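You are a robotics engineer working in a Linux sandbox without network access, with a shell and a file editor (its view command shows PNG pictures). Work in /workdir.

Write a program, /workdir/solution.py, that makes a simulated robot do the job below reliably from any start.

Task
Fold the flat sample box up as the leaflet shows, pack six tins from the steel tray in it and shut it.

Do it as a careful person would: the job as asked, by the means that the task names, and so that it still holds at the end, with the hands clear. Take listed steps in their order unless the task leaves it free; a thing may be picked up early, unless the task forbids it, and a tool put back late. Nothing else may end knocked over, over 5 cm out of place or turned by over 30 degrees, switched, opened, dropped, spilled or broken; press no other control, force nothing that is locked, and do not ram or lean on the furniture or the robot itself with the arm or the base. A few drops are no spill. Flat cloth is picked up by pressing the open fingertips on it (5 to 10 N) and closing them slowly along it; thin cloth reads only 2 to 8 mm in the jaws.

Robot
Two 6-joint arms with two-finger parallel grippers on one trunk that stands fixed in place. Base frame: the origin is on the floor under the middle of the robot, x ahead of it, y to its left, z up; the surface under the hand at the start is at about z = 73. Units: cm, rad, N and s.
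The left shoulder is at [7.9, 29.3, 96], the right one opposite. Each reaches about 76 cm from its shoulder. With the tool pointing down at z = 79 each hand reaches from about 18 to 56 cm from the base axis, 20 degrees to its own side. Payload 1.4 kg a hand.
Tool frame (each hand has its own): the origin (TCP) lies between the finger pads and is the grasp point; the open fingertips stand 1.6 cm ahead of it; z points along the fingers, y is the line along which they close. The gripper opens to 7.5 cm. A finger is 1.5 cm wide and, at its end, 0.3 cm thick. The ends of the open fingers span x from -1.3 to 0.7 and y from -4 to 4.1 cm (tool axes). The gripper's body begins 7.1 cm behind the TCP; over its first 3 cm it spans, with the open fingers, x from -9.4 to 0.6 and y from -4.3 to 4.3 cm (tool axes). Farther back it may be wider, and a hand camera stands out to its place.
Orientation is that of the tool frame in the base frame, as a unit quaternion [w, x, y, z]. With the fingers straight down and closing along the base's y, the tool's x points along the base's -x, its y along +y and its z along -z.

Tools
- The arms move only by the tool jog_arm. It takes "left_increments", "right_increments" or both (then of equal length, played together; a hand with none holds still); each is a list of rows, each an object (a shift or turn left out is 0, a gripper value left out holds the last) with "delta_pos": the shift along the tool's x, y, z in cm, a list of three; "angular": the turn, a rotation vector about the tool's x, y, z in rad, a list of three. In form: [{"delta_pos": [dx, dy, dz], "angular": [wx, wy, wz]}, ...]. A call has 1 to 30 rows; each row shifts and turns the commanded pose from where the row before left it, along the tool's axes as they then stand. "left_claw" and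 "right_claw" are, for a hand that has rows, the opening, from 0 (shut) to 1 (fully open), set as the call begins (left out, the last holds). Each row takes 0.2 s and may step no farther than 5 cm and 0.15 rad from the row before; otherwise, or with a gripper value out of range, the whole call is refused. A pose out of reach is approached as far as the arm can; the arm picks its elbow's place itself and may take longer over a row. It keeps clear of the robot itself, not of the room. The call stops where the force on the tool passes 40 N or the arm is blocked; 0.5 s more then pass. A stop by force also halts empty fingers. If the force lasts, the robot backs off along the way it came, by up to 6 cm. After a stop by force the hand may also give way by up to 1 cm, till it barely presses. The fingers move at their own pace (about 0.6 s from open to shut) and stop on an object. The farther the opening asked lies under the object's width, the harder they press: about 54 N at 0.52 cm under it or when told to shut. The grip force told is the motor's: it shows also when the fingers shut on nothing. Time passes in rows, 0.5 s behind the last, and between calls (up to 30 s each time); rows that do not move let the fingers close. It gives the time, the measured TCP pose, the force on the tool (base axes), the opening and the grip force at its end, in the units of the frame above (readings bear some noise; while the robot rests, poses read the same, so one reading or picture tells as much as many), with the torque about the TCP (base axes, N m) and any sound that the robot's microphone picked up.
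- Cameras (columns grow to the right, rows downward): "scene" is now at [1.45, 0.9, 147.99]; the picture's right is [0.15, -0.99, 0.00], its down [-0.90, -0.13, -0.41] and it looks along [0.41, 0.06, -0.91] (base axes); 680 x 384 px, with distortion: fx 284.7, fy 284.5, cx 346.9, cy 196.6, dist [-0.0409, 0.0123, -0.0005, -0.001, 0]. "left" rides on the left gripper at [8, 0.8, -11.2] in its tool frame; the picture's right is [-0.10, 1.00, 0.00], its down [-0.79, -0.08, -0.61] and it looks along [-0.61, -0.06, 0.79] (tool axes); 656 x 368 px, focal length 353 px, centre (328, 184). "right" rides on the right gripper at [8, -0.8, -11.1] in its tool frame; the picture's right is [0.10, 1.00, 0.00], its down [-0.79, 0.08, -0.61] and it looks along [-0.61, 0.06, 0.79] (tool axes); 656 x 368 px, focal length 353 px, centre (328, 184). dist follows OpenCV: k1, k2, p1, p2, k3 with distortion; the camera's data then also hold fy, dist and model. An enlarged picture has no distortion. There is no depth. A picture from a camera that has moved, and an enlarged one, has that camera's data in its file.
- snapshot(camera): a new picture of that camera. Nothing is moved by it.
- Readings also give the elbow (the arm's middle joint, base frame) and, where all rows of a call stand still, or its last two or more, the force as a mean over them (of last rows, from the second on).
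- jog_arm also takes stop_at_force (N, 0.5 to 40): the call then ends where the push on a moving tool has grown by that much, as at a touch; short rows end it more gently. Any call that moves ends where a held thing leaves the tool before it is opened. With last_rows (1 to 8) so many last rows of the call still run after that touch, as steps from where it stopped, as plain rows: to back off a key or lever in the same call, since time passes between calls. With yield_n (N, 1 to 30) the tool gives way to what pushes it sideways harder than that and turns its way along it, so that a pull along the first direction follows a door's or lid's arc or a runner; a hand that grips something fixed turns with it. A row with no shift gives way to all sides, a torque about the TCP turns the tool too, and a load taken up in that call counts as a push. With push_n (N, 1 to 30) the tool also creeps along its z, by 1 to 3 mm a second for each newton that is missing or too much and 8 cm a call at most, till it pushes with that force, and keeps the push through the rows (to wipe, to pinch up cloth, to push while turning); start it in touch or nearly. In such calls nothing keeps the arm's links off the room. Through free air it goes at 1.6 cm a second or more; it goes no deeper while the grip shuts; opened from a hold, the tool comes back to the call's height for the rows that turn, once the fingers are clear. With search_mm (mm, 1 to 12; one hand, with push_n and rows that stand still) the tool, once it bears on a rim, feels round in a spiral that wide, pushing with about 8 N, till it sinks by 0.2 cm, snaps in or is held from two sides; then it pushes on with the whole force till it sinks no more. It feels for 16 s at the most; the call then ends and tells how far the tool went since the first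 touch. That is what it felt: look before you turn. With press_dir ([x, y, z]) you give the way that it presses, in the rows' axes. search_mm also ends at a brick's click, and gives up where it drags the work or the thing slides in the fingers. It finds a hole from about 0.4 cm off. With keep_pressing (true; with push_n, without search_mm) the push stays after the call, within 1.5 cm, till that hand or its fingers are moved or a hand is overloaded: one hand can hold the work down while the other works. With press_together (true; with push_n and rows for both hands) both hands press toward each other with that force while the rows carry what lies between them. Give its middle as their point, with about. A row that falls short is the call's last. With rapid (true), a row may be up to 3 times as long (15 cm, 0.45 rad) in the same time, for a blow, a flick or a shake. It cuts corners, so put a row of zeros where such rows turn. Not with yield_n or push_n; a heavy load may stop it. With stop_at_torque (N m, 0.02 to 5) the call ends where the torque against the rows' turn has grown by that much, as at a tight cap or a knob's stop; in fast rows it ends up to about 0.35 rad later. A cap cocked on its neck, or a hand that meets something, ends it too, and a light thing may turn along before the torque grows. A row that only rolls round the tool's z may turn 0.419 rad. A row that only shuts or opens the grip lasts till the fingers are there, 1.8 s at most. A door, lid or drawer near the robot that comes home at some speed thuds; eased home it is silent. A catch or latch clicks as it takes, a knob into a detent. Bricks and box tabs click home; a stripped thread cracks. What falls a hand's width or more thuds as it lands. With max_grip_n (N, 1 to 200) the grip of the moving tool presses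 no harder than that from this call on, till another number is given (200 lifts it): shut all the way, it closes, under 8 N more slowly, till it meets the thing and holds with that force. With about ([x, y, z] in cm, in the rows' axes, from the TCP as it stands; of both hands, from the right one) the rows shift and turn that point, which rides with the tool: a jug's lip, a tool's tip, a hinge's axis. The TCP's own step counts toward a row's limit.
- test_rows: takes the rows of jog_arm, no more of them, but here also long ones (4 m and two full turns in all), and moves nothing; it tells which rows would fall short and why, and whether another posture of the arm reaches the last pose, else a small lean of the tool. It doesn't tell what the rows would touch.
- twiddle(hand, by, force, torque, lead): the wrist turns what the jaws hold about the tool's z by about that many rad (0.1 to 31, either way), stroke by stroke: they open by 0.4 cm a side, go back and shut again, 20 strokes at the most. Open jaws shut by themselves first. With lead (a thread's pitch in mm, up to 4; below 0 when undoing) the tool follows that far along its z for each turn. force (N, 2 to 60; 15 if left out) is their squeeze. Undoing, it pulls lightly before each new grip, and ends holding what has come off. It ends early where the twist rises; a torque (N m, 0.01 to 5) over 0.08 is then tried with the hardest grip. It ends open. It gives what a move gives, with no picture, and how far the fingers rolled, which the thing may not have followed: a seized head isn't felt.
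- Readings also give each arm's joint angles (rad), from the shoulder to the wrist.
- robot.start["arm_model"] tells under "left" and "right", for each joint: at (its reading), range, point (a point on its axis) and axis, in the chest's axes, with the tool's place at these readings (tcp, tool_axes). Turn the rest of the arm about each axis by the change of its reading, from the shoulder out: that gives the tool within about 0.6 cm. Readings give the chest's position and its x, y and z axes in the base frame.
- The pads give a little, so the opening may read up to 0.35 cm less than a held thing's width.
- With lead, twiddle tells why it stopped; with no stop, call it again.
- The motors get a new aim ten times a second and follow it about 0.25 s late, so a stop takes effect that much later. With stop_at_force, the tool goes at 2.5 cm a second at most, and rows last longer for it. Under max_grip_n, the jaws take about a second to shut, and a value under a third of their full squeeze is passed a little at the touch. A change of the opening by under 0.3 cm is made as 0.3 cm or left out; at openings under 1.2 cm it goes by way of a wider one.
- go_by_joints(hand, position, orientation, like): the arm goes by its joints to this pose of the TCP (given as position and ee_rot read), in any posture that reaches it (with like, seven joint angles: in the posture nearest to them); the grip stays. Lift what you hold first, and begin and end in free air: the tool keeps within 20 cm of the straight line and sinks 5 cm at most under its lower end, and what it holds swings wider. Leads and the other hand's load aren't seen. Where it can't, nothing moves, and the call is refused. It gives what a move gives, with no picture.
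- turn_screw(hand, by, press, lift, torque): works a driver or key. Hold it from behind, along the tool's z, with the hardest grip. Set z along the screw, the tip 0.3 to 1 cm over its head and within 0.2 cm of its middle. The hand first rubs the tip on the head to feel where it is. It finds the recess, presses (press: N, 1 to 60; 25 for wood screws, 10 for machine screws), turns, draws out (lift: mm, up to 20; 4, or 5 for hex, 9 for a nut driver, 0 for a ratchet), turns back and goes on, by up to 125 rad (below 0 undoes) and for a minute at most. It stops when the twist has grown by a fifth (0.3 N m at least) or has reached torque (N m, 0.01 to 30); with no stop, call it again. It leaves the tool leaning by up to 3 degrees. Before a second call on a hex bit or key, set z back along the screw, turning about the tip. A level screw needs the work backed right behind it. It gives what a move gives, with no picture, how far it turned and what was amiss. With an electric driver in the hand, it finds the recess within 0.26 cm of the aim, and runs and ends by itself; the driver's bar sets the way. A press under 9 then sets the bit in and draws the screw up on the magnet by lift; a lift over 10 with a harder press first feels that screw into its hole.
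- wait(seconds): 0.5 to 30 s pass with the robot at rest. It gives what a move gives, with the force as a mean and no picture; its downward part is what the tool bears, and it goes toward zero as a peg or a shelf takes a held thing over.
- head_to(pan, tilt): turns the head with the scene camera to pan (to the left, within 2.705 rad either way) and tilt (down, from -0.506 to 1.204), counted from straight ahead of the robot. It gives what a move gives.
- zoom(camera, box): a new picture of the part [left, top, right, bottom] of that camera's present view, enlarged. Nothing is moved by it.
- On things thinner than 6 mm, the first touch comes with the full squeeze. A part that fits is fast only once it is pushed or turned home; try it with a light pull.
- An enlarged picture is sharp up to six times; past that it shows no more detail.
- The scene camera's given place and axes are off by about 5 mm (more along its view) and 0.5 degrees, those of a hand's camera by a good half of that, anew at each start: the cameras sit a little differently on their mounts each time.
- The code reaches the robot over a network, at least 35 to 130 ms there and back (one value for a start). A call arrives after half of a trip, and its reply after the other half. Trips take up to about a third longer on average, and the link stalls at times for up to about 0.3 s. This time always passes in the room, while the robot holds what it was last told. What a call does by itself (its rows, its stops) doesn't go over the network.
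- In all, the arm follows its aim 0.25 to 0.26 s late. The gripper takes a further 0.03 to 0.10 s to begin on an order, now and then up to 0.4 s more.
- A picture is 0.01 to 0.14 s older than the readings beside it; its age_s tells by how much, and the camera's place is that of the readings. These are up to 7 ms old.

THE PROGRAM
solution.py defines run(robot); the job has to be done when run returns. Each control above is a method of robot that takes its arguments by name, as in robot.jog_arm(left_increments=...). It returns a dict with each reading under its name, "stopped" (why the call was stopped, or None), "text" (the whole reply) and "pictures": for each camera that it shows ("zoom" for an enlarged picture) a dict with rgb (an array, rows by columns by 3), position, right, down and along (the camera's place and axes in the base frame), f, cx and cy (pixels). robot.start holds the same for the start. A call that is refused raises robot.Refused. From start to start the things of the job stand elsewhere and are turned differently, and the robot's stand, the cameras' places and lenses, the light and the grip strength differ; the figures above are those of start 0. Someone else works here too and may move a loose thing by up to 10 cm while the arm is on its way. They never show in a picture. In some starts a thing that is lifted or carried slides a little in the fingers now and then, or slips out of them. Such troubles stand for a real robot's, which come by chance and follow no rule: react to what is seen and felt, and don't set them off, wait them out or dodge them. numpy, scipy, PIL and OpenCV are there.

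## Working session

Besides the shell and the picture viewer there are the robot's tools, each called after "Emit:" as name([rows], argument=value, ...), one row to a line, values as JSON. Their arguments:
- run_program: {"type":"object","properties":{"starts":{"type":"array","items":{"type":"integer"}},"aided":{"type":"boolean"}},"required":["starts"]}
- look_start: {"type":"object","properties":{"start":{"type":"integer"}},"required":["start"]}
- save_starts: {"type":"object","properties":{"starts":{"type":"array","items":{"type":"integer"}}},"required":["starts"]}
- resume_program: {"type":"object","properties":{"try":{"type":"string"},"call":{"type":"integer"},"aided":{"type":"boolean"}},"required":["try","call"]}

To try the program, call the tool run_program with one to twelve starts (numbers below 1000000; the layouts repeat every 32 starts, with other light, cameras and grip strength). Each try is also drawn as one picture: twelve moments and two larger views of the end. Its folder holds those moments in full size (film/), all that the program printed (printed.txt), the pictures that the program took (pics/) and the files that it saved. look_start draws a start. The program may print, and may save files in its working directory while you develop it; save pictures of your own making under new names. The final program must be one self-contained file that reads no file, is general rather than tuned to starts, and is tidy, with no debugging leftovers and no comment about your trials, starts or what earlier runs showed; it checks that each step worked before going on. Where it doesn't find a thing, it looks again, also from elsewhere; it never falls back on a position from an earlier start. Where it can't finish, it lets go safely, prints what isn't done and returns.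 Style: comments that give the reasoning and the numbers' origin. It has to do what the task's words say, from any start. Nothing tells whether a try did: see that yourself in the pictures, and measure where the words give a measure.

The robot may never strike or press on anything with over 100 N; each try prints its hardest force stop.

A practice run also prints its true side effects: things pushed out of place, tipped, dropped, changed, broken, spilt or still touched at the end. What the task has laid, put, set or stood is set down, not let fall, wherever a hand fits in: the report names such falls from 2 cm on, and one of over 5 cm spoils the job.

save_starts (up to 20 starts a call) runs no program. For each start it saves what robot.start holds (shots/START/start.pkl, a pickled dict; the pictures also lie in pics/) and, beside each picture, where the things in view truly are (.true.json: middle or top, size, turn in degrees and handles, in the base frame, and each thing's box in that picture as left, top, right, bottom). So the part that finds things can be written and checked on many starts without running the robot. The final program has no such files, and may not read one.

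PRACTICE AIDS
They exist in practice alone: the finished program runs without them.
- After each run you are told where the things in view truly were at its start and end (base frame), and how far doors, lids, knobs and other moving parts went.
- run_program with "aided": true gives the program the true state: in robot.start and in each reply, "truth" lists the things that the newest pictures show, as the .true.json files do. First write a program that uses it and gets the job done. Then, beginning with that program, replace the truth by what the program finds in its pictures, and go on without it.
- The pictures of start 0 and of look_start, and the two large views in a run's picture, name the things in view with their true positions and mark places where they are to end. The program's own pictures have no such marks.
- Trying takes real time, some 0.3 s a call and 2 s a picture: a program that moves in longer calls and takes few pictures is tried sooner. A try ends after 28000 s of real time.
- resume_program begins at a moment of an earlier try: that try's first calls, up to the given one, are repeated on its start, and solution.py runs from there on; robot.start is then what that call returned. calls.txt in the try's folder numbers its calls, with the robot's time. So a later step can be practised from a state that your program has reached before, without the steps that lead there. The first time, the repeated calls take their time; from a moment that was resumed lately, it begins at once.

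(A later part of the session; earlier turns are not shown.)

```bash
cd /workdir; sed -n 1,360p dev/src/h_skills.py
```

```text
# ---------------------------------------------------------------- ways of handling card
YIELD, SET = 15.0, 0.6  # a crease keeps this share of what it was bent beyond so many degrees
STANDING = 45  # a side at a greater angle can be taken by its faces
FLAT = 12  # a panel lifted by fewer degrees has its edge within a centimetre of the table
STEEP = 42  # from this angle on its edge slides up a pad that pushes it


def rest_after(angle):
    return SET * max(angle - YIELD, 0)


def points_on(*panels):
    """Places for a fingertip on flat panels, 1.5 cm or more from their edges."""
    grid = np.mgrid[-7.5:8:2.5, -29.8:18:2.5].reshape(2, -1).T
    points = np.vstack([grid[NET[name].outside(grid) < -1.5] for name in panels])
    return np.column_stack([points, np.full(len(points), CARD)])


SIDES = ("near", "far")
# The panels that are folded in the jaws: the length from crease to edge, the
# farthest that they are bent, and the places along the crease, the best first.
PINCHED = {"near": (4.97, 138, (0, 2.5, -2.5)), "far": (4.97, 138, (0, 2.5, -2.5)), "rim": (5.34, 98, (-2.7,)),
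           "near wing": (4.14, 172, (-21.3, -19.5, -23)), "far wing": (4.14, 172, (-21.3, -19.5, -23)), "flap": (4.2, 93, (0, 3, -3))}
DOUBLE_WALL = ("front", "rim", "inner", "near front ear", "far front ear")
WALL_HEIGHT = 5.3
WALL_TOP = np.array([[u, 7.3, WALL_HEIGHT] for u in (0, 3, -3, 6, -6)])  # places for a fingertip on it, once it is locked
# The back wall's and the lid's angles once the wings have entered; the wings' roots then hold the back wall against its ears.
SHUTTING = [(87, 65), (86, 70), (86, 75), (86, 80), (86, 84), (87, 93)]
SQUARE = dict.fromkeys(("near", "far", "near front ear", "far front ear"), 89)
# Rolling the inner wall down: the front wall's angle and the bend at its top. The wall stands after the first three.
ROLL = [(58, 62), (72, 70), (86, 62), (88, 80), (88, 100), (88, 120), (89, 140), (89, 158)]
SQUEEZED = np.array([0, 7.3, 2.0])  # where the fingertips shut on the double wall
TUCK_V = 6.2  # the inner wall's face is at 6.8


def front_shape(front, bend, gripped=False):
    """The creases' angles for a bend at the front wall's top, which has two.

    Pinched, the weaker crease takes nearly all; a grip that clamps the inner one leaves it to the outer.
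    """
    rim = max(bend - 14, 0.6 * bend) if gripped else min(0.88 * bend, 45 + 0.22 * bend)
    return {"front": front, "rim": rim, "inner": bend - rim}


def jaw_turn(out, lean, flip, skew):
    """Tool axes with the jaws closing across a crease; a positive lean points the fingers outward."""
    z = np.sin(rad(lean)) * out - np.cos(rad(lean)) * Z
    y = flip * (np.cos(rad(lean)) * out + np.sin(rad(lean)) * Z)
    return np.column_stack([np.cross(y, z), y, z]) @ rot(Y * rad(skew))


def pinch_states(rest, length, top):
    """One fold of a panel in the jaws: the anchor's distance from the crease, and two lists of (lean, opening, angle).

    The inner fingertip is pressed on the parent panel, the outer pad takes the
    panel's edge. First the hand leans, which lifts a low edge as it sticks to the
    pad. Then shutting lays a steep panel against the pad, and from there the
    outer fingertip can roll it down toward the anchor.
    """
    reach, height = length * np.cos(rad(rest)), length * np.sin(rad(rest))
    back = min(OPEN - reach - (0.4 if rest < FLAT else 0.6), length + 0.9)
    first = -2.3 if rest < FLAT else 2.0  # a flat edge needs the outer tip down on the table
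    leaning = [(first, back + reach, rest)]
    if rest < STEEP:
        for lean in np.linspace(first, 42 if FLAT <= rest < 28 else 30, 5)[1:]:
            slope = np.arcsin(min((height + 0.1 + back * np.sin(rad(lean))) / length, 0.9))
            leaning.append((lean, back * np.cos(rad(lean)) + length * np.cos(slope), lean + deg(slope)))
            if leaning[-1][2] > top:
                break
        if rest < 28 or top < lean + 90:
            return back, leaning, []
    else:
        # The jaws are quicker than the arm, so they never shut while the hand leans: that would ram the outer tip down.
        lean = np.clip(top - 90, first, 40 if back > 4.3 else 30)
        leaning += [(first + share * (lean - first), back + 0.5, 86 + 0.6 * share * lean) for share in (0.4, 0.7, 1)]
    shutting = [(lean, back * np.cos(rad(lean)) + CARD / 2, lean + 90)]
    if back > 4.3 and top > lean + 94:
        top = min(top, deg(np.arccos(max((0.1 - back) / length, -1))))
        for angle in np.linspace(lean + 90, top, 2 + int((top - lean - 90) / 14))[1:]:
            across, up = rolled_tip(back, lean, angle)
            shutting.append((deg(np.arctan2(up, across)), np.hypot(up, across), angle))
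    return back, leaning, shutting


def rolled_tip(back, lean, angle):
    """Where the outer fingertip is, seen from the anchor, when it has rolled the panel on from lying on the leaning pad."""
    lever = back * np.sin(rad(lean))
    return (back + lever * np.cos(rad(angle)) + CARD / 2 * np.sin(rad(angle)),
            lever * np.sin(rad(angle)) - CARD / 2 * (1 + np.cos(rad(angle))))


class Pinch:
    """The plan of one such fold."""

    def __init__(self, name, back, leaning, shutting, hand, along, flip, skew):
        self.name, self.back, self.leaning, self.shutting = name, back, leaning, shutting
        self.last_lean, _, self.top = (leaning + shutting)[-1]
        self.hand, self.along, self.flip, self.skew = hand, along, flip, skew

    def anchor(self, box):
        panel = NET[self.name]
        return apply(box, panel.pivot + self.along * np.abs(panel.axis) - self.back * panel.outward + CARD / 2 * Z)

    def pose(self, box, lean, opening, lift=0.0):
        turn = jaw_turn(box[:3, :3] @ NET[self.name].outward, lean, self.flip, self.skew)
        corner = 0.05 - 0.65 * np.sign(self.skew)
        return frame(turn, self.anchor(box) + lift * Z - turn @ [corner, -self.flip * opening / 2, TIP])


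class Push:
    """The plan of a push: the tool's poses and the push's directions in the box frame."""

    def __init__(self, merit, hand, poses, stages, normals):
        self.merit, self.hand, self.poses, self.stages, self.normals = merit, hand, poses, stages, normals


class Hands(Eyes):
    def choose(self, hand, poses, stages, cost, batch=250):
        """The best candidate by its cost and its room to spare: (merit, index), or None."""
        q, room = self.room.reach(hand, poses)
        cost = cost + 0.15 * np.abs(q[:, 0] - self.world.joints[hand]).max(1)
        order = [k for k in np.argsort(cost) if room[k].min() > 0.05]
        best = None
        for first in range(0, len(order), batch):
            some = np.array(order[first:first + batch])
            if best and best[0] > 1 - cost[some[0]] - 0.3:
                break
            spare = self.room.spare(hand, poses[some], stages)
            merit = np.where(spare > 0, np.minimum(spare, 1) - cost[some], -np.inf)
            if np.isfinite(merit.max()):
                best = max(best or (-np.inf,), (merit.max(), some[merit.argmax()]))
        return best

    def angle(self, *names):
        return sum(self.world.angles()[name] for name in names)

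    def folded(self, box, **changes):
        return panel_frames({**self.world.angles(), **changes}, box)

    def plan_pinch(self, box, name, rest):
        """The best way to fold a panel on from the angle at which it rests."""
        length, top, places = PINCHED[name]
        pair = ("rim", "inner") if name == "rim" else (name,)
        back, leaning, shutting = pinch_states(rest, length, top)
        touched = ("table", NET[name].parent, *(other for other in NET if CARRIED[name][list(NET).index(other)]))
        keys = [(leaning[0][0], OPEN, rest, lift) for lift in (length + 1.5, 0)] + [(*state, 0) for state in (leaning + shutting)[-max(3, len(shutting) + 1):]]
        # Leaning back from the front wall's top, a finger only just fits between the front ears, and may brush them.
        stages = [Stage(opening, self.folded(box, **{part: angle / len(pair) for part in pair}),
                        touched + (DOUBLE_WALL if name == "rim" and lean > 5 else ())) for lean, opening, angle, _ in keys]
        best = None
        for hand in HANDS:
            plans = [Pinch(name, back, leaning, shutting, hand, along * flip if name == "rim" else along, flip, skew)
                     for along in places for flip in (1, -1) for skew in (0, 12, -12, 25, -25)]
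            plans = [plan for plan in plans if plan.anchor(box)[0] > self.room.edge + 1.5]
            if plans:
                poses = np.array([[plan.pose(box, lean, opening, lift) for lean, opening, _, lift in keys] for plan in plans])
                cost = np.array([abs(plan.skew) / (12 if rest < FLAT else 30) + 0.03 * abs(plan.along - places[0]) for plan in plans])
                found = self.choose(hand, poses, stages, cost)
                if found and (best is None or found[0] > best[0]):
                    best = found[0], plans[found[1]]

    def pinch(self, plan, relief):
        """Carry out a fold in the jaws, pressing by so many newtons less than usual."""
        hand, (first, width, rest), length = plan.hand, plan.leaning[0], PINCHED[plan.name][0]
        claw, press = hand + "_claw", plan.name in SIDES and plan.top > 130
        hover = length * np.sin(rad(rest)) + 1.5
        self.unhold(OTHER[hand])
        self.approach(hand, plan.pose(np.eye(4), first, OPEN, hover), OPEN)
        box = self.world.box()
        anchor, start = plan.anchor(box), plan.pose(box, first, OPEN)
        # The anchor holds by friction, about half of its load; a flat edge needs the most squeeze.
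        force, squeeze = (26 if plan.name == "flap" else 22, 16) if rest < FLAT else (25, 9) if rest < STEEP else (22, 12)
        self.move(hand, [shifted(start, hover * Z), shifted(start, 0.6 * Z)], speed=7)
        inward = -box[:3, :3] @ NET[plan.name].outward
        # As the jaws first meet the edge, the load's reading leaps by up to 15 N; that must stay under the robot's stop at 40.
        light = (force if rest < FLAT else 20) - relief
        found = self.bear_down(hand, start, anchor, light, (inward, 2.0) if rest < FLAT else None) @ inverse(start)

        def pressing(lean, opening, load, beside=0.0):
            return self.command(hand, found @ plan.pose(box, lean, opening), -load * Z, anchor - beside * inward)

        def bear(states, load, opening, grip, beside=0.0):
            """Go through leans and openings. The softness of the joints is only roughly known, so a load felt too high is cut."""
            nonlocal relief
            self.play({hand: [pressing(*state[:2], load - relief, beside) for state in states]}, 7, **{claw: opening / OPEN}, max_grip_n=grip)
            relief += np.clip(self.force(hand)[2] - max(load, 26), 0, 3)

        # The first touch passes the limit of force for a moment, so the opening is limited too, or the anchor would slide.
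        narrowest = max(plan.back + 0.5, plan.leaning[-1][1] - 2.5)
        if rest < STEEP:
            for opening in (OPEN - 0.42, width - (0.9 if rest < FLAT else 0.45)):
                bear([(first, width - 0.2)] * 2, light + relief, opening, squeeze if rest < FLAT else 5)
        else:
            bear([(first, narrowest)] * 2, force, narrowest, squeeze)
        for states in (plan.leaning[1:],) if rest < STEEP else (plan.leaning[1:3], plan.leaning[3:]):
            bear(states, force, narrowest, squeeze)
        for lean, opening, angle in plan.shutting:
            bear([(lean, opening)] * 2, 24 if angle < 135 else 28, opening - 0.12, 20, 0.5)
        # From 138 degrees a side's ears wedge on the card; the outer tip alone presses it on to about 150.
        for angle, tilt, load in ((150, 20, 20), (158, 12, 24), (166, 4, 26)) if press else ():
            across, up = rolled_tip(plan.back, 40, angle)
            pose, goal = found @ plan.pose(box, tilt, opening), apply(found, anchor - across * inward + up * Z)
            pose = shifted(pose, goal - apply(pose, [0, plan.flip * opening / 2, TIP]))
            self.play({hand: [self.command(hand, pose, load * (0.15 * inward - Z), goal)] * 2}, 5)
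            if self.force(hand)[2] > 30:
                break
        # The jaws ease off before the anchor lets go, or the springing panel would drag the card along.
        # They are quicker than the arm, so opening under the full load, or all the way at once, would ram the lower tip down.
        lean, eased = 30 if press else plan.last_lean, min(self.world.opening[hand] + 1.2, OPEN)
        if press or self.force(hand)[2] > 22:
            self.play({hand: [pressing(lean, self.world.opening[hand], 12 if press else 16)]}, 10)
        self.play({hand: [pressing(lean - 4, eased, 8)]}, 25, **{claw: eased / OPEN})
        self.play({hand: [pressing(min(lean, 20), OPEN, 5), pressing(4, OPEN, 4), pressing(4, OPEN, 0),
                          self.command(hand, plan.pose(box, 4, OPEN, length + 1.5))]}, 14, **{claw: 1.0})

    def plan_hold(self, box, hand, points, stages, touched=(), moves=()):
        """At which of these points (box frame) this hand can press, near the floor's middle and clear of the other hand's work."""
        away = np.linalg.norm(points[:, :2] * [2, 1], axis=1)
        points = apply(box, points)
        points, away = (a[points[:, 0] > self.room.edge + 2.5] for a in (points, away))
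        turns = leanings((0, 15, 30, 42), 12, 8)
        tips = finger_edges(0)
        heights = turns[:, 2] @ tips.T
        bearing = heights < heights.min(1, keepdims=True) + 0.02
        lowest = bearing @ tips / bearing.sum(1, keepdims=True)
        turns, lowest = turns[lowest[:, 2] > 1.5], lowest[lowest[:, 2] > 1.5]
        down = frames_of(turns, points[:, None] - np.einsum("cij,cj->ci", turns, lowest)).reshape(-1, 4, 4)
        cost = np.arccos(-down[:, 2, 2].clip(-1, 1)) + 0.04 * np.repeat(away, len(turns))
        poses = np.repeat(down[:, None], len(stages) + 1, 1)
        poses[:, 0, 2, 3] += 3
        poses[:, len(stages) + 1 - len(moves):, :3, 3] += np.reshape(moves, (-1, 3)) @ box[:3, :3].T
        lying = [name for name in NET if all(stage.frames[name][2, 2] > 0.999 for stage in stages)]
        found = self.choose(hand, poses, [Stage(0, stage.frames, ("table", "tin", *lying, *touched), stage.other) for stage in stages[:1] + stages], cost)
        return found and (found[0], inverse(box) @ down[found[1]])

    def hold(self, hand, place, force):
        """Press the card on the table with shut fingers, at a pose given in the box frame, unless they do so already."""
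        if hand in self.held and np.less(gap_between(self.held[hand], self.world.box() @ place), (1.2, 0.1)).all():
            return
        self.unhold(OTHER[hand])
        self.approach(hand, shifted(place, 3 * Z), 0)
        pose = self.world.box() @ place
        self.move(hand, shifted(pose, 0.5 * Z), speed=7)
        self.held[hand] = self.bear_down(hand, pose, apply(pose, TIP * Z), force)

    def following(self, box, name, point, shapes, turns, openings, sides=(1, -1), touched=(), care=0.03):
        """Fingertips come down beside a panel and follow its outer face through some shapes.

        Turns holds, for each candidate, the tool's orientation in each shape. Gives
        the candidates' poses, the stages, the pushes' directions, and a cost for
        meeting the panel with the finger's side rather than its tip.
        """
        frames = [self.folded(box, **shape) for shape in shapes]
        turns = np.broadcast_to(turns, (len(turns), len(shapes), 3, 3))
        poses, up = (np.stack(column, 1) for column in
                        zip(*(touching(turns[:, k], at[name], name, point, -1, openings[k], sides) for k, at in enumerate(frames))))
        normals = [at[name][:3, 2] for at in frames]
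        poses = np.concatenate([poses[:, :1], poses], 1)
        poses[:, :2, :3, 3] -= 1.2 * unit(normals[0] * [1, 1, 0])
        lowest = (poses[:, 1, 2, :3] @ finger_edges(openings[0]).T).min(1) + poses[:, 1, 2, 3] - TABLE_Z
        poses[:, :2, 2, 3] += np.maximum(0.35 - lowest, 0)[:, None] + [2, 0]
        poses[:, 0, :3, 3] -= 3.5 * poses[:, 0, :3, 2]
        cost = (care * up).sum(1) + np.maximum(0.35 - lowest, 0)
        stages = [Stage(opening, at, (name, *touched)) for opening, at in zip(openings, frames)]
        stages[0].touched += ("table",)
        return poses, [Stage(openings[0], frames[0]), *stages], [normals[0], *normals], cost

    def best_push(self, box, hand, poses, stages, normals, cost):
        found = self.choose(hand, poses, stages, cost)
        return found and Push(found[0], hand, inverse(box) @ poses[found[1]], stages, np.array(normals) @ box[:3, :3])

    def sweep(self, box, push):
        return np.array([arm_balls(push.hand, pose, arm_angles(push.hand, pose)[0], stage.opening)
                         for pose, stage in zip(box @ push.poses, push.stages)])

    def with_holder(self, box, pushes, points, touched=(), moves=()):
        """The best of these pushes for which the other hand can hold the card: (push, the holder's pose)."""
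        best, pushes = None, sorted(filter(None, pushes), key=lambda push: -push.merit)
        for push in (push for hand in HANDS for push in [push for push in pushes if push.hand == hand][:2]):
            sweep = self.sweep(box, push)
            still = len(sweep) - len(moves)
            stages = [Stage(0, push.stages[0].frames, other=sweep[:still]), *push.stages[still - 1:0:-2]]
            stages += [Stage(0, push.stages[k].frames, other=sweep[k - 1:k + 1]) for k in range(still, len(sweep))]
            found = self.plan_hold(box, OTHER[push.hand], points, stages, touched, moves)
            if found and (best is None or found[0] + push.merit > best[0]):
                best = found[0] + push.merit, (push, found[1])

    def gripping(self, box, name, way, points, shapes, opening, touched=()):
        """A hand comes from a direction (of the flat net), takes a panel by its faces and leads it through shapes.

        Points gives the grip's place for each of the hand's two ways round. The
        first shape is the present one, the last but one is passed on the way
        back, and in the last the jaws let go. Gives the best plan for each hand.
        """
        options = [(flip, skew) for flip in (1, -1) for skew in (0, 12, -12, 24, -24)]
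        grips = np.array([frame(axes(-way, flip * np.cross(Z, way)) @ rot(Y * rad(skew)), [*points[flip], CARD / 2])
                          for flip, skew in options])
        frames = [self.folded(box, **shape) for shape in shapes[:1] + shapes + shapes[-1:]]
        poses = np.stack([at[name] @ grips for at in frames], 1)
        poses[:, :2, :3, :3] = poses[:, 2:3, :3, :3]
        depth = ((NET[name].outline - points[1]) @ way[:2]).max()
        for k in (0, -1):
            poses[:, k, :3, 3] += (depth + 3.2) * frames[k][name][:3, :3] @ way
        stages = [Stage(width, at, (name, NET[name].parent, *touched))
                  for width, at in zip([opening] * 2 + [CARD] * (len(shapes) - 2) + [2.0] * 2, frames)]
        cost = np.array([abs(skew) / 30 + opening / 7 for _, skew in options])
        return [self.best_push(box, hand, poses, stages, [Z] * len(stages), cost) for hand in HANDS]

    def turn(self, plan, grip=30):
        hand = plan.hand
        self.approach(hand, plan.poses[0], plan.stages[0].opening)
        poses = self.world.box() @ plan.poses
        self.move(hand, poses[:2], speed=7)
        self.move(hand, [between(poses[1], poses[2], share) for share in (0.25, 0.5, 0.75, 1, 1)], opening=0, grip=grip)
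        if self.world.opening[hand] < 0.1:
            raise Trouble("the jaws have missed the card")
        self.move(hand, poses[3:-3], speed=8)
        self.steer({hand: poses[-4]})
        self.move(hand, poses[-3:-1], speed=10)
        self.set_jaws(hand, plan.stages[-1].opening, rows=2)
        self.move(hand, poses[-1], speed=10)

    def plan_ear(self, box, name, top):
        """One hand takes an ear from above and turns it about its crease, while the other holds the card.

        A folded side is soft: a mere push on an ear leans it in by 14 degrees, and the
        ear's corner then jams on the card below. The grip keeps the side as it stands.
        To spare the wrist's roll, the open jaws may come down turned ahead of the ear.
        """
        angles, side = self.world.angles(), NET[name].parent
        signs, after = np.sign(NET[name].outline[0]), rest_after(top) - 8
        # With the fingers' slanted edges toward the crease, the grip lies farther out on the ear.
        points = {flip: signs * (13.5, EAR_V + 3.6 + 0.9 * flip * signs.prod()) for flip in (1, -1)}
        plans = []
        for lead in (0, 18, 36):
            shapes = [{}] + [{side: min(angles[side], 84), name: angle} for angle in np.linspace(angles[name] + lead, top, 7)]
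            shapes += [{side: 86, name: (top + after) / 2}, {side: 86, name: after}]
            plans += self.gripping(box, name, signs[0] * X, points, shapes, 2.6 + lead / 18)
        return self.with_holder(box, plans, points_on("inner", "front", "lid", "back", "floor"))

    def plan_flatten(self, box, name):
        """Shut fingers push a back ear round till it lies on its side, which the locked front wall now holds.

        The rising back wall meets an ear's lower edge, and below 85 degrees it
        does so within the friction's cone. No grip turns an ear far enough for that.
        """
        signs, rest = np.sign(NET[name].outline[0]), self.world.angles()[name]
        shapes = [{}] + [{name: angle} for angle in (*np.linspace(rest + 15, 176, 5), 135, 95, 75)]
        shares = np.interp([rest] + [shape[name] for shape in shapes[1:]], (rest, 176), (0, 1))
        options = [(first, last, lean, flip, skew) for first, last in ((90, 180), (105, 165), (120, 150), (90, 135), (135, 180))
                   for lean in (20, 8) for flip in (1, -1) for skew in (0, 15, -15, 30, -30)]
        turns = np.array([[jaw_turn(box[:3, :3] @ rot(Z * rad(first + share * (last - first)) * signs.prod()) @ (-signs[0] * X), lean, flip, skew)
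                           for share in shares] for first, last, lean, flip, skew in options])
        poses, stages, normals, cost = self.following(box, name, signs * (13, 10.9), shapes, turns, [0] * len(shapes), touched=(NET[name].parent,))
        cost += np.array([abs(skew) / 70 + (90 - last + first) / 150 for first, last, _, _, skew in options])
        pushes = [self.best_push(box, hand, poses, stages, normals[:-3], cost) for hand in HANDS]
```

```bash
cd /workdir; sed -n 361,700p dev/src/h_skills.py
```

```text
        return self.with_holder(box, pushes, WALL_TOP, DOUBLE_WALL)

    def plan_bend(self, box, top):
        """One hand takes the inner wall and bends it over, while the table bears the foot of the leaning front wall."""
        front, rest = self.angle("front"), self.angle("rim", "inner")
        low, after = min(front, 27), rest_after(top - YIELD)
        course = list(zip(np.linspace(front, low, 6), np.linspace(rest, top, 6))) + [(low + 10, (top + after) / 2), (44, after)]
        points = {flip: (-2 * flip, RIM_V - 0.1 + TIP) for flip in (1, -1)}
        plans = self.gripping(box, "inner", Y, points, [{}] + [front_shape(*step, gripped=True) for step in course], 3.0, DOUBLE_WALL)
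        return max(filter(None, plans), key=lambda plan: plan.merit, default=None)

    def plan_scoop(self, box):
        """Shut fingers go under the inner wall's lifted edge and push the front wall upright by it.

        The front crease has the longest lever, so it yields while the others only spring by 30 degrees.
        """
        front, rest = self.angle("front"), self.angle("rim", "inner")
        rising = [(angle, rest + 27) for angle in np.linspace(front + 8, 88, 5)]
        shapes = [{}] + [front_shape(*step) for step in rising + [(66, rest + 12), (40, rest - 4)]]
        options = [(first, last, flip, skew) for first in (-35, -45) for last in (-25, -35, -45) for flip in (1, -1) for skew in (0, 12, -12, 22, -22)]
        turns = np.array([[jaw_turn(box[:3, 1], first + share * (last - first), flip, skew) for share in (0, 0, 0.25, 0.5, 0.75, 1, 1, 1)]
                          for first, last, flip, skew in options])
        poses, stages, normals, cost = self.following(box, "inner", (0, 16.7), shapes, turns, [0] * len(shapes), touched=("rim", "front"))
        cost += np.array([abs(skew) / 70 for *_, skew in options])
        # The edge is little over a centimetre up, so the tips go in along the table before they rise.
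        poses, stages = np.insert(poses, 2, frame(p=-1.5 * box[:3, 1]) @ poses[:, 1], 1), [*stages[:2], *stages[1:]]
        return self.with_holder(box, [self.best_push(box, hand, poses, stages, normals[:1] + normals[:-2], cost) for hand in HANDS], points_on("floor"))

    def plan_roll(self, box):
        """Open jaws go astride the front wall: the outer fingertip stands it up, then the inner one takes the inner wall down.

        The ears stand a little proud. They would stick to an inner wall that met them
        while the front wall still rose, and be dragged inward till they block the fold.
        """
        rest = self.angle("rim", "inner")
        shapes = [{}] + [front_shape(front, max(bend, rest + 3)) for front, bend in ROLL]
        for shape in shapes[-4:]:  # by then the wall's top has pressed the ears down
            shape.update(SQUARE)
        shares = np.interp([rest] + [shape["rim"] + shape["inner"] for shape in shapes[1:]], (70, 80, 120, 158), (1, 0.78, 0.47, 0))
        skews, done = (0, 12, -12, 22, -22, 29, -29), self.folded(box, **front_shape(90, 180), **SQUARE)
        pushes = []
        for first, last, flip in product((-45, -37), (0, -7), (1, -1)):
            leans = last + shares * (first - last)
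            openings = [self.span(shape, lean) for shape, lean in zip(shapes[2:], leans[2:])]
            openings = [openings[0] + 0.6] * 2 + openings
            turns = np.array([[jaw_turn(box[:3, 1], lean, flip, skew) for lean in leans] for skew in skews])
            poses, stages, normals, _ = self.following(box, "inner", (0, 16.7), shapes, turns, openings, (-flip,), DOUBLE_WALL)
            upright = turns[:, -1]
            shut = frames_of(upright, apply(box, SQUEEZED) - TIP * upright[..., 2])
            drawn = frames_of(upright, shut[:, :3, 3] - 5.5 * upright[..., 2])
            poses = np.concatenate([poses, shut[:, None], drawn[:, None]], 1)
            stages += [Stage(1, done, DOUBLE_WALL), Stage(OPEN, done, DOUBLE_WALL)]
            cost = (first + 45) / 30 + abs(last) / 25 + np.abs(skews) / 70
            pushes += [self.best_push(box, hand, poses, stages, normals, cost) for hand in HANDS]
        return self.with_holder(box, pushes, points_on("floor"))

    def span(self, shape, lean):
        """The opening at which the outer fingertip touches the front wall, while the inner one bears on the inner wall."""
        frames = self.folded(np.eye(4), **shape)
        across, normal = jaw_turn(Y, lean, 1, 0)[:, 1], frames["front"][:3, 2]
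        return (apply(frames["front"], WALL_V * Y) - apply(frames["inner"], [0, 16.7, -0.15])) @ normal / (across @ normal)

    def plan_squeeze(self, box):
        """Jaws come down astride the double wall, upright, and can rock till they point outward."""
        options = [(along, flip, skew) for along in (0, 2, -2) for flip in (1, -1) for skew in (0, 12, -12, 22, -22)]
        turns = np.array([[jaw_turn(box[:3, 1], lean, flip, skew) for lean in (0, 0, 14, 0)] for _, flip, skew in options])
        points = apply(box, [SQUEEZED + along * X for along, _, _ in options])
        poses = frames_of(turns, points[:, None] - (TIP + np.array([[5.5], [0], [0], [5.5]])) * turns[..., 2])
        stages = [Stage(opening, self.folded(box), DOUBLE_WALL) for opening in (4, 4, 2, OPEN)]
        cost = np.array([abs(along) / 10 + abs(skew) / 50 for along, _, skew in options])
        plans = [self.best_push(box, hand, poses, stages, [Z], cost) for hand in HANDS]
        return max(filter(None, plans), key=lambda plan: plan.merit, default=None)

    def tin_tops(self):
        """Places to hold the packed box while its back rises: a hand on the front wall would let it tip."""
        return np.array(self.room.packed) + TIN_HEIGHT / 2 * Z

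    def plan_lift(self, box):
        """One hand takes the lid by its flap and raises the back wall by it.

        The flap is sprung to stay about upright, since the arm can't follow it as it leans.
        """
        course = [(0, 0, 77), (10, 9, 58), (25, 11, 48), (45, 11, 42), (65, 11, 33), (80, 11, 27), (91, 11, 22), (66, 5, 36), (40, -1, 48)]
        shapes = [{}] + [dict(zip(("back", "lid", "flap"), step)) for step in course if step[0] > min(self.angle("back"), 30) - 8]
        plans = self.gripping(box, "flap", -Y, dict.fromkeys((1, -1), (0, -30.3)), shapes, 3.4)
        return self.with_holder(box, plans, self.tin_tops())

    def lid_pushes(self, box, place, course):
        """Shut fingers push the lid, at a place along and from its crease, through a course of the back wall's and the lid's angles."""
        shapes = [{}] + [{"back": back, "lid": lid} for back, lid in course]
        shares = np.interp([0] + [back + lid for back, lid in course], (100, 170), (0, 1))
        options = [(first, flip, skew) for first in (45, 52, 37) for flip in (1, -1) for skew in (0, 15, -15, 30, -30)]
        turns = np.array([[jaw_turn(box[:3, 1], first + share * (30 - first), flip, skew) for share in shares] for first, flip, skew in options])
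        poses, stages, normals, cost = self.following(box, "lid", (place[0], -RIM_V - place[1]), shapes, turns, [0] * len(shapes), touched=("flap",), care=0.01)
        cost += np.array([abs(skew) / 70 + abs(45 - first) / 30 for first, _, skew in options])
        return [self.best_push(box, hand, poses, stages, normals, cost) for hand in HANDS]

    def plan_close(self, box):
        """One hand pushes the lid shut; the other holds the front wall till the wings have entered, and then tucks the flap in."""
        angles = self.world.angles()
        course = [(angles["back"] + share * (89 - angles["back"]), max(lid, angles["lid"])) for share, lid in ((0.33, 5), (0.66, 11), (1, 17), (1, 35), (1, 50))]
        best = None
        for along in (-2.5, 0):
            for push in filter(None, self.lid_pushes(box, (along, 8.5), course + SHUTTING)):
                first = Push(push.merit, push.hand, push.poses[:-len(SHUTTING)], push.stages[:-len(SHUTTING)], None)
                held, tuck = self.with_holder(box, [first], WALL_TOP, DOUBLE_WALL), self.plan_tuck(box, push, along)
                if held and tuck and (best is None or push.merit + tuck.merit > best[0]):
                    best = push.merit + tuck.merit, (push, held[1], tuck)

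    def plan_tuck(self, box, push, middle):
        """The flat of an upright finger bends the flap in by its edge, and guides it down behind the front wall.

        Only the flap's spring and its rubbing on that wall keep the lid shut, so it is bent no farther than it must be.
        """
        def edge(back, lid, flap):
            return apply(self.folded(np.eye(4), back=back, lid=lid, flap=flap)["flap"], [0, FLAP_END, 0])

        flaps = np.arange(self.world.angles()["flap"], 120)
        tucked = [flaps[np.argmax([edge(*step, flap)[1] < TUCK_V for flap in flaps])] for step in SHUTTING]
        steps = [(0, flaps[0])] * 2 + [(0, flaps[0] + share * (tucked[0] - flaps[0])) for share in (0.3, 0.6, 0.8, 1)] + list(enumerate(tucked))[1:]
        points = np.array([edge(*SHUTTING[k], flap) for k, flap in steps])
        points[:2] = points[2] * [1, 0, 1] + np.outer(points[0, 1] + np.array([3.5, 1.0]), Y)
        points[:, 2] = np.maximum(points[:, 2], WALL_HEIGHT + 2.1)
        points[-2:] += [[0, 2.5, 0.5], [0, 4, 3]]
        options = [(along, lean, flip, skew) for along in (0, 2.5, -2.5, 5, -5) for lean in (-10, -17) for flip in (1, -1) for skew in (0, 15, -15, 30, -30)]
        poses = []
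        for along, lean, flip, skew in options:
            turn = jaw_turn(Y, lean, flip, skew)
            poses.append(box @ frames_of(turn, points + along * X - turn @ [0, -0.5 * flip, TIP - 1.5]))
        sweep = self.sweep(box, push)[-len(SHUTTING):]
        stages = [Stage(0, self.folded(box, back=SHUTTING[k][0], lid=SHUTTING[k][1], flap=flap), ("flap", "lid"), sweep[k]) for k, flap in steps]
        cost = np.array([abs(along - middle) / 10 + abs(lean + 10) / 25 + abs(skew) / 60 for along, lean, _, skew in options])
        return self.best_push(box, OTHER[push.hand], np.array(poses), stages, [-box[:3, 1]] * len(stages), cost)

    def lead(self, push, steps, most=27):
        """Take a push through some of its steps, pressing down with no more than so many newtons."""
        hand, box = push.hand, self.world.box()
        for k in steps:
            pose, normal = box @ push.poses[k], box[:3, :3] @ push.normals[k]
            for _ in range(2):
                self.steer({hand: pose}, **{hand + "_claw": push.stages[k].opening / OPEN}, max_grip_n=30)
                if self.force(hand)[2] > most:
                    raise Jam("the card has jammed")
                lag = (apply(pose, TIP * Z) - apply(self.world.tool(hand), TIP * Z)) @ normal
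                if lag < (0.35 if k == steps[-1] else 0.6):
                    break

    def push(self, push, last=None):
        """Run a push up to its last pose under load, or up to the one before last."""
        hand = push.hand
        self.approach(hand, push.poses[0], push.stages[0].opening)
        poses = self.world.box() @ push.poses
        self.move(hand, poses[:2], speed=7)
        self.lead(push, range(len(push.normals))[2:last])
        return poses

    def roll(self, push):
        """Roll the inner wall down, then shut the jaws on the double wall so that its tabs reach their slots."""
        hand = push.hand
        _, _, _, _, eased, *_, shut, drawn = self.push(push, 5)
        # The descending top may wedge the ears inward. Eased off, they spring back, but a little lower each time.
        for most in (11, 14, 18):
            with suppress(Jam):
                self.lead(push, range(5, len(push.normals)), most)
                break
            self.move(hand, eased, speed=7, opening=push.stages[4].opening)
        else:
            raise Jam("the ears block the inner wall")
        self.steer({hand: shut}, **{hand + "_claw": 2 / OPEN})
        self.move(hand, [shut] * 5, speed=5, opening=0, grip=200)
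        self.ratchet(hand, turn_about(apply(shut, TIP * Z), rad(-17) * self.world.box()[:3, 0]) @ shut, shut)
        self.unhold(OTHER[hand])  # the box now turns square to the pads
        self.set_jaws(hand, OPEN)  # wide, or a wall that springs open would cling between the fingers
        self.move(hand, drawn, speed=8)

    def ratchet(self, hand, back, ahead):
        """Rock the shut jaws on the double wall, which shears its inner half down, till both tabs have clicked.

        They rock back open, unless the wall is still too thick: then the tabs drag on the floor, and that lifts them.
        """
        for _ in range(3):
            if self.clicks >= 2:
                return
            self.move(hand, [self.here(hand)] * 2 + [back], speed=5, opening=2.4 if self.world.opening[hand] < 1.1 else 0, grip=200)
            self.move(hand, [back] * 4, speed=5, opening=0, grip=200)
            self.move(hand, [ahead] * 2, speed=4, push=-12 * Z)
            self.move(hand, ahead, speed=4)

    def squeeze(self, plan):
        """Work the tabs of a wall that is doubled already into their slots."""
        hand = plan.hand
        self.unhold(OTHER[hand])
        self.approach(hand, plan.poses[0], plan.stages[0].opening)
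        above, upright, leaning, drawn = self.world.box() @ plan.poses
        self.move(hand, [above, upright], speed=7)
        for _ in range(3):
            self.move(hand, [upright] * 5, speed=5, opening=0, grip=200)
            self.move(hand, [leaning] * 2, speed=4, push=-14 * Z)
            self.move(hand, [leaning] * 3 + [upright], speed=5, opening=2.6)
            if self.clicks >= 2:
                break
        self.set_jaws(hand, OPEN)
        self.move(hand, drawn, speed=8)

    def plan_press(self, box, points, touched):
        """A hand and its pose to press on one of these points (box frame)."""
        found = {hand: self.plan_hold(box, hand, points, [Stage(0, self.folded(box))], touched) for hand in HANDS}
        return max(((plan[0], hand, plan[1]) for hand, plan in found.items() if plan), key=lambda plan: plan[0], default=(0,))[1:]

    def press(self, hand, place, forces):
        self.hold(hand, place, forces[0])
        for force in forces[1:]:
            self.move(hand, [self.held[hand]] * 2, speed=4, push=-force * Z)
        self.unhold(hand)

    def close(self, push, tuck):
        """With the front wall held, push the lid over. The holder then lets go, and tucks the flap in as the lid comes down."""
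        hand, other, first = push.hand, tuck.hand, len(push.poses) - len(SHUTTING)
        self.push(push, first)
        held, box = self.held.pop(other), self.world.box()
        self.move(other, [shifted(held, box[:3, :3] @ way) for way in ([0, 0, 0], [0, 1, 1.2], [0, 6, 2])], speed=8)
        self.lead(push, [first])
        self.world = self.world.supposing({"back": 89, "lid": 59})  # the wings' roots hold it a little short
        self.travel(other, box @ tuck.poses[0])
        self.check(other)
        box = self.world.box()
        self.move(other, box @ tuck.poses[1], speed=6)
        self.lead(tuck, range(2, 6))
        for k in (1, 2, 3):
            self.steer({hand: box @ push.poses[first + k], other: box @ tuck.poses[5 + k]}, speed=5)
        self.steer({hand: box @ push.poses[first + 3]}, speed=5)
        self.move(other, box @ tuck.poses[-2:], speed=7)
        self.lead(push, [first + 4, first + 5])
        down = box @ push.poses[-1]
        self.move(hand, [down, shifted(down, 3 * Z)], speed=4)
        self.move(hand, shifted(down, 12 * Z - 5 * box[:3, 1]), speed=8)

    def plan_drag(self, box, goal):
        """Shut fingers press on the floor panel and draw the flat box along: it slides more easily on the table than under them."""
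        way, shares = (goal[:3, 3] - box[:3, 3]) @ box[:3, :3], (0.33, 0.66, 1)
        stages = [Stage(0, self.folded(between(box, goal, share))) for share in (0, *shares)]
        points = points_on("floor")
        points = points[np.minimum(apply(box, points), apply(goal, points))[:, 0] > self.room.edge + 3]
        found = {hand: self.plan_hold(box, hand, points, stages, moves=np.outer(shares, way)) for hand in HANDS if len(points)}
        return max(((plan[0], hand, plan[1]) for hand, plan in found.items() if plan), key=lambda plan: plan[0], default=(0,))[1:]

    def drag(self, hand, place, goal):
        self.hold(hand, place, 12)
        way = goal[:3, 3] - self.world.box()[:3, 3]
        steps = 1 + int(np.linalg.norm(way) / 4)
        for _ in range(steps):  # the push is kept by feel; the arm gives about a centimetre to 12 N
            self.held[hand] = shifted(self.held[hand], way / steps + np.clip((self.force(hand)[2] - 13) / 12, -0.3, 0.3) * Z)
            self.move(hand, self.held[hand], speed=6, push=4 * unit(way) - 12 * Z)

    def plan_slide(self, box, goal):
        """A hand takes a standing side by its faces and slides the box to the goal."""
        angles, frames, best = self.world.angles(), self.folded(np.eye(4)), None
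        course = [between(box, goal, share) for share in np.linspace(0, 1, 7)]
        for name in [name for name in SIDES if angles[name] > STANDING]:
            out = frames[name][:3, :3] @ NET[name].outward
            options = [(along, flip, skew) for along in (0, 3, -3) for flip in (1, -1) for skew in (0, 20, -20, 35, -35)]
            grips = np.array([frame(axes(-out, flip * Y) @ rot(Y * rad(skew)),
                                    apply(frames[name], NET[name].pivot + 3.6 * NET[name].outward + along * Y))
                              for along, flip, skew in options])
            drawn = frame(p=4.5 * out) @ grips
            poses = np.stack([box @ drawn, *(at @ grips for at in course), goal @ drawn], 1)
            stages = [Stage(3.5, self.folded(at), (name,)) for at in (box, *course, goal)]
            for hand in HANDS:
                found = self.choose(hand, poses, stages, np.array([abs(skew) / 50 + abs(along) / 20 for along, _, skew in options]))
                if found and (best is None or found[0] > best[0]):
                    best = found[0], (hand, (grips[found[1]], drawn[found[1]]))

    def slide(self, hand, places, goal):
        grip, drawn = places
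        self.unhold(OTHER[hand])
        self.approach(hand, drawn, 3.5)
        box = self.world.box()
        self.move(hand, [box @ drawn, box @ grip], speed=7)
        self.set_jaws(hand, 0, 25, rows=5)
        self.move(hand, [between(box, goal, share) @ grip for share in np.linspace(0, 1, 7)[1:]], speed=7)
        self.set_jaws(hand, 3.5)
        self.move(hand, goal @ drawn, speed=8)

    def shift_box(self, suits, count=150, settle=False):
        """Take the box to the first of so many places that suits. With settle it is left alone if it lies about as well already."""
        box, upright = self.world.box(), max(self.world.angles()[name] for name in SIDES) > STANDING
        plan, move = (self.plan_slide, self.slide) if upright else (self.plan_drag, self.drag)
        yaws = [deg(yaw_of(box)), *(np.arange(-15, 37, 7) if upright else ())]  # a drag can't turn it
        goals = (goal for goal in self.room.places(yaws) if self.room.margin(self.folded(goal)) > 1.2)
        least = min(self.room.margin(self.folded(box)), 0) - 0.3
        for goal in islice(goals, count):
            if np.less(gap_between(box, goal), (2.5, rad(7)) if settle else (1, rad(2))).all():
                if settle and suits(box):
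                    break
            elif all(self.room.margin(self.folded(between(box, goal, share))) > least for share in (0.2, 0.4, 0.6, 0.8)):
                way = suits(goal) and plan(box, goal)
                if way:
                    move(*way, goal)
                    self.world.put_box(goal, 1.5)
                    self.survey()
                    return True
        return False

    def let_go(self):
        """After a mishap: ease off, open the jaws and draw back along the fingers. Among the tins they open only a little."""
        for hand in sorted(set(HANDS) - set(self.carrying), key=lambda hand: hand in self.held):
            tool, opening = self.world.tool(hand), self.world.opening[hand]
            self.held.pop(hand, None)
            if gap_between(tool, PARKED[hand])[0] > 5:
                with suppress(Trouble):
                    self.move(hand, [tool] * 3, opening=0 if opening < 0.05 else opening + 1.6 if self.room.packed else OPEN)
                with suppress(Trouble):
                    self.draw_back(hand, tool)

    def arrange(self, planner):
        """A plan for a step. Where the box lies badly for it, it is first moved to a better place.

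        Failing that, the hands may pass closer to the card, which gives way if they brush it.
        """
        if self.room.margin(self.world.frames()) < -1:  # the work has drawn it too near the table's edge
            self.shift_box(planner, 40)
        try:
            for self.room.leniency, count in ((0, 40), (0, 40), (0.4, 40), (0.8, 150), (0.8, 0)):
                plan = planner(self.world.box())
                if plan:
                    return plan
                self.shift_box(planner, count)
        finally:
            self.room.leniency = 0
        raise Trouble("the hands can't reach the box for this")
```

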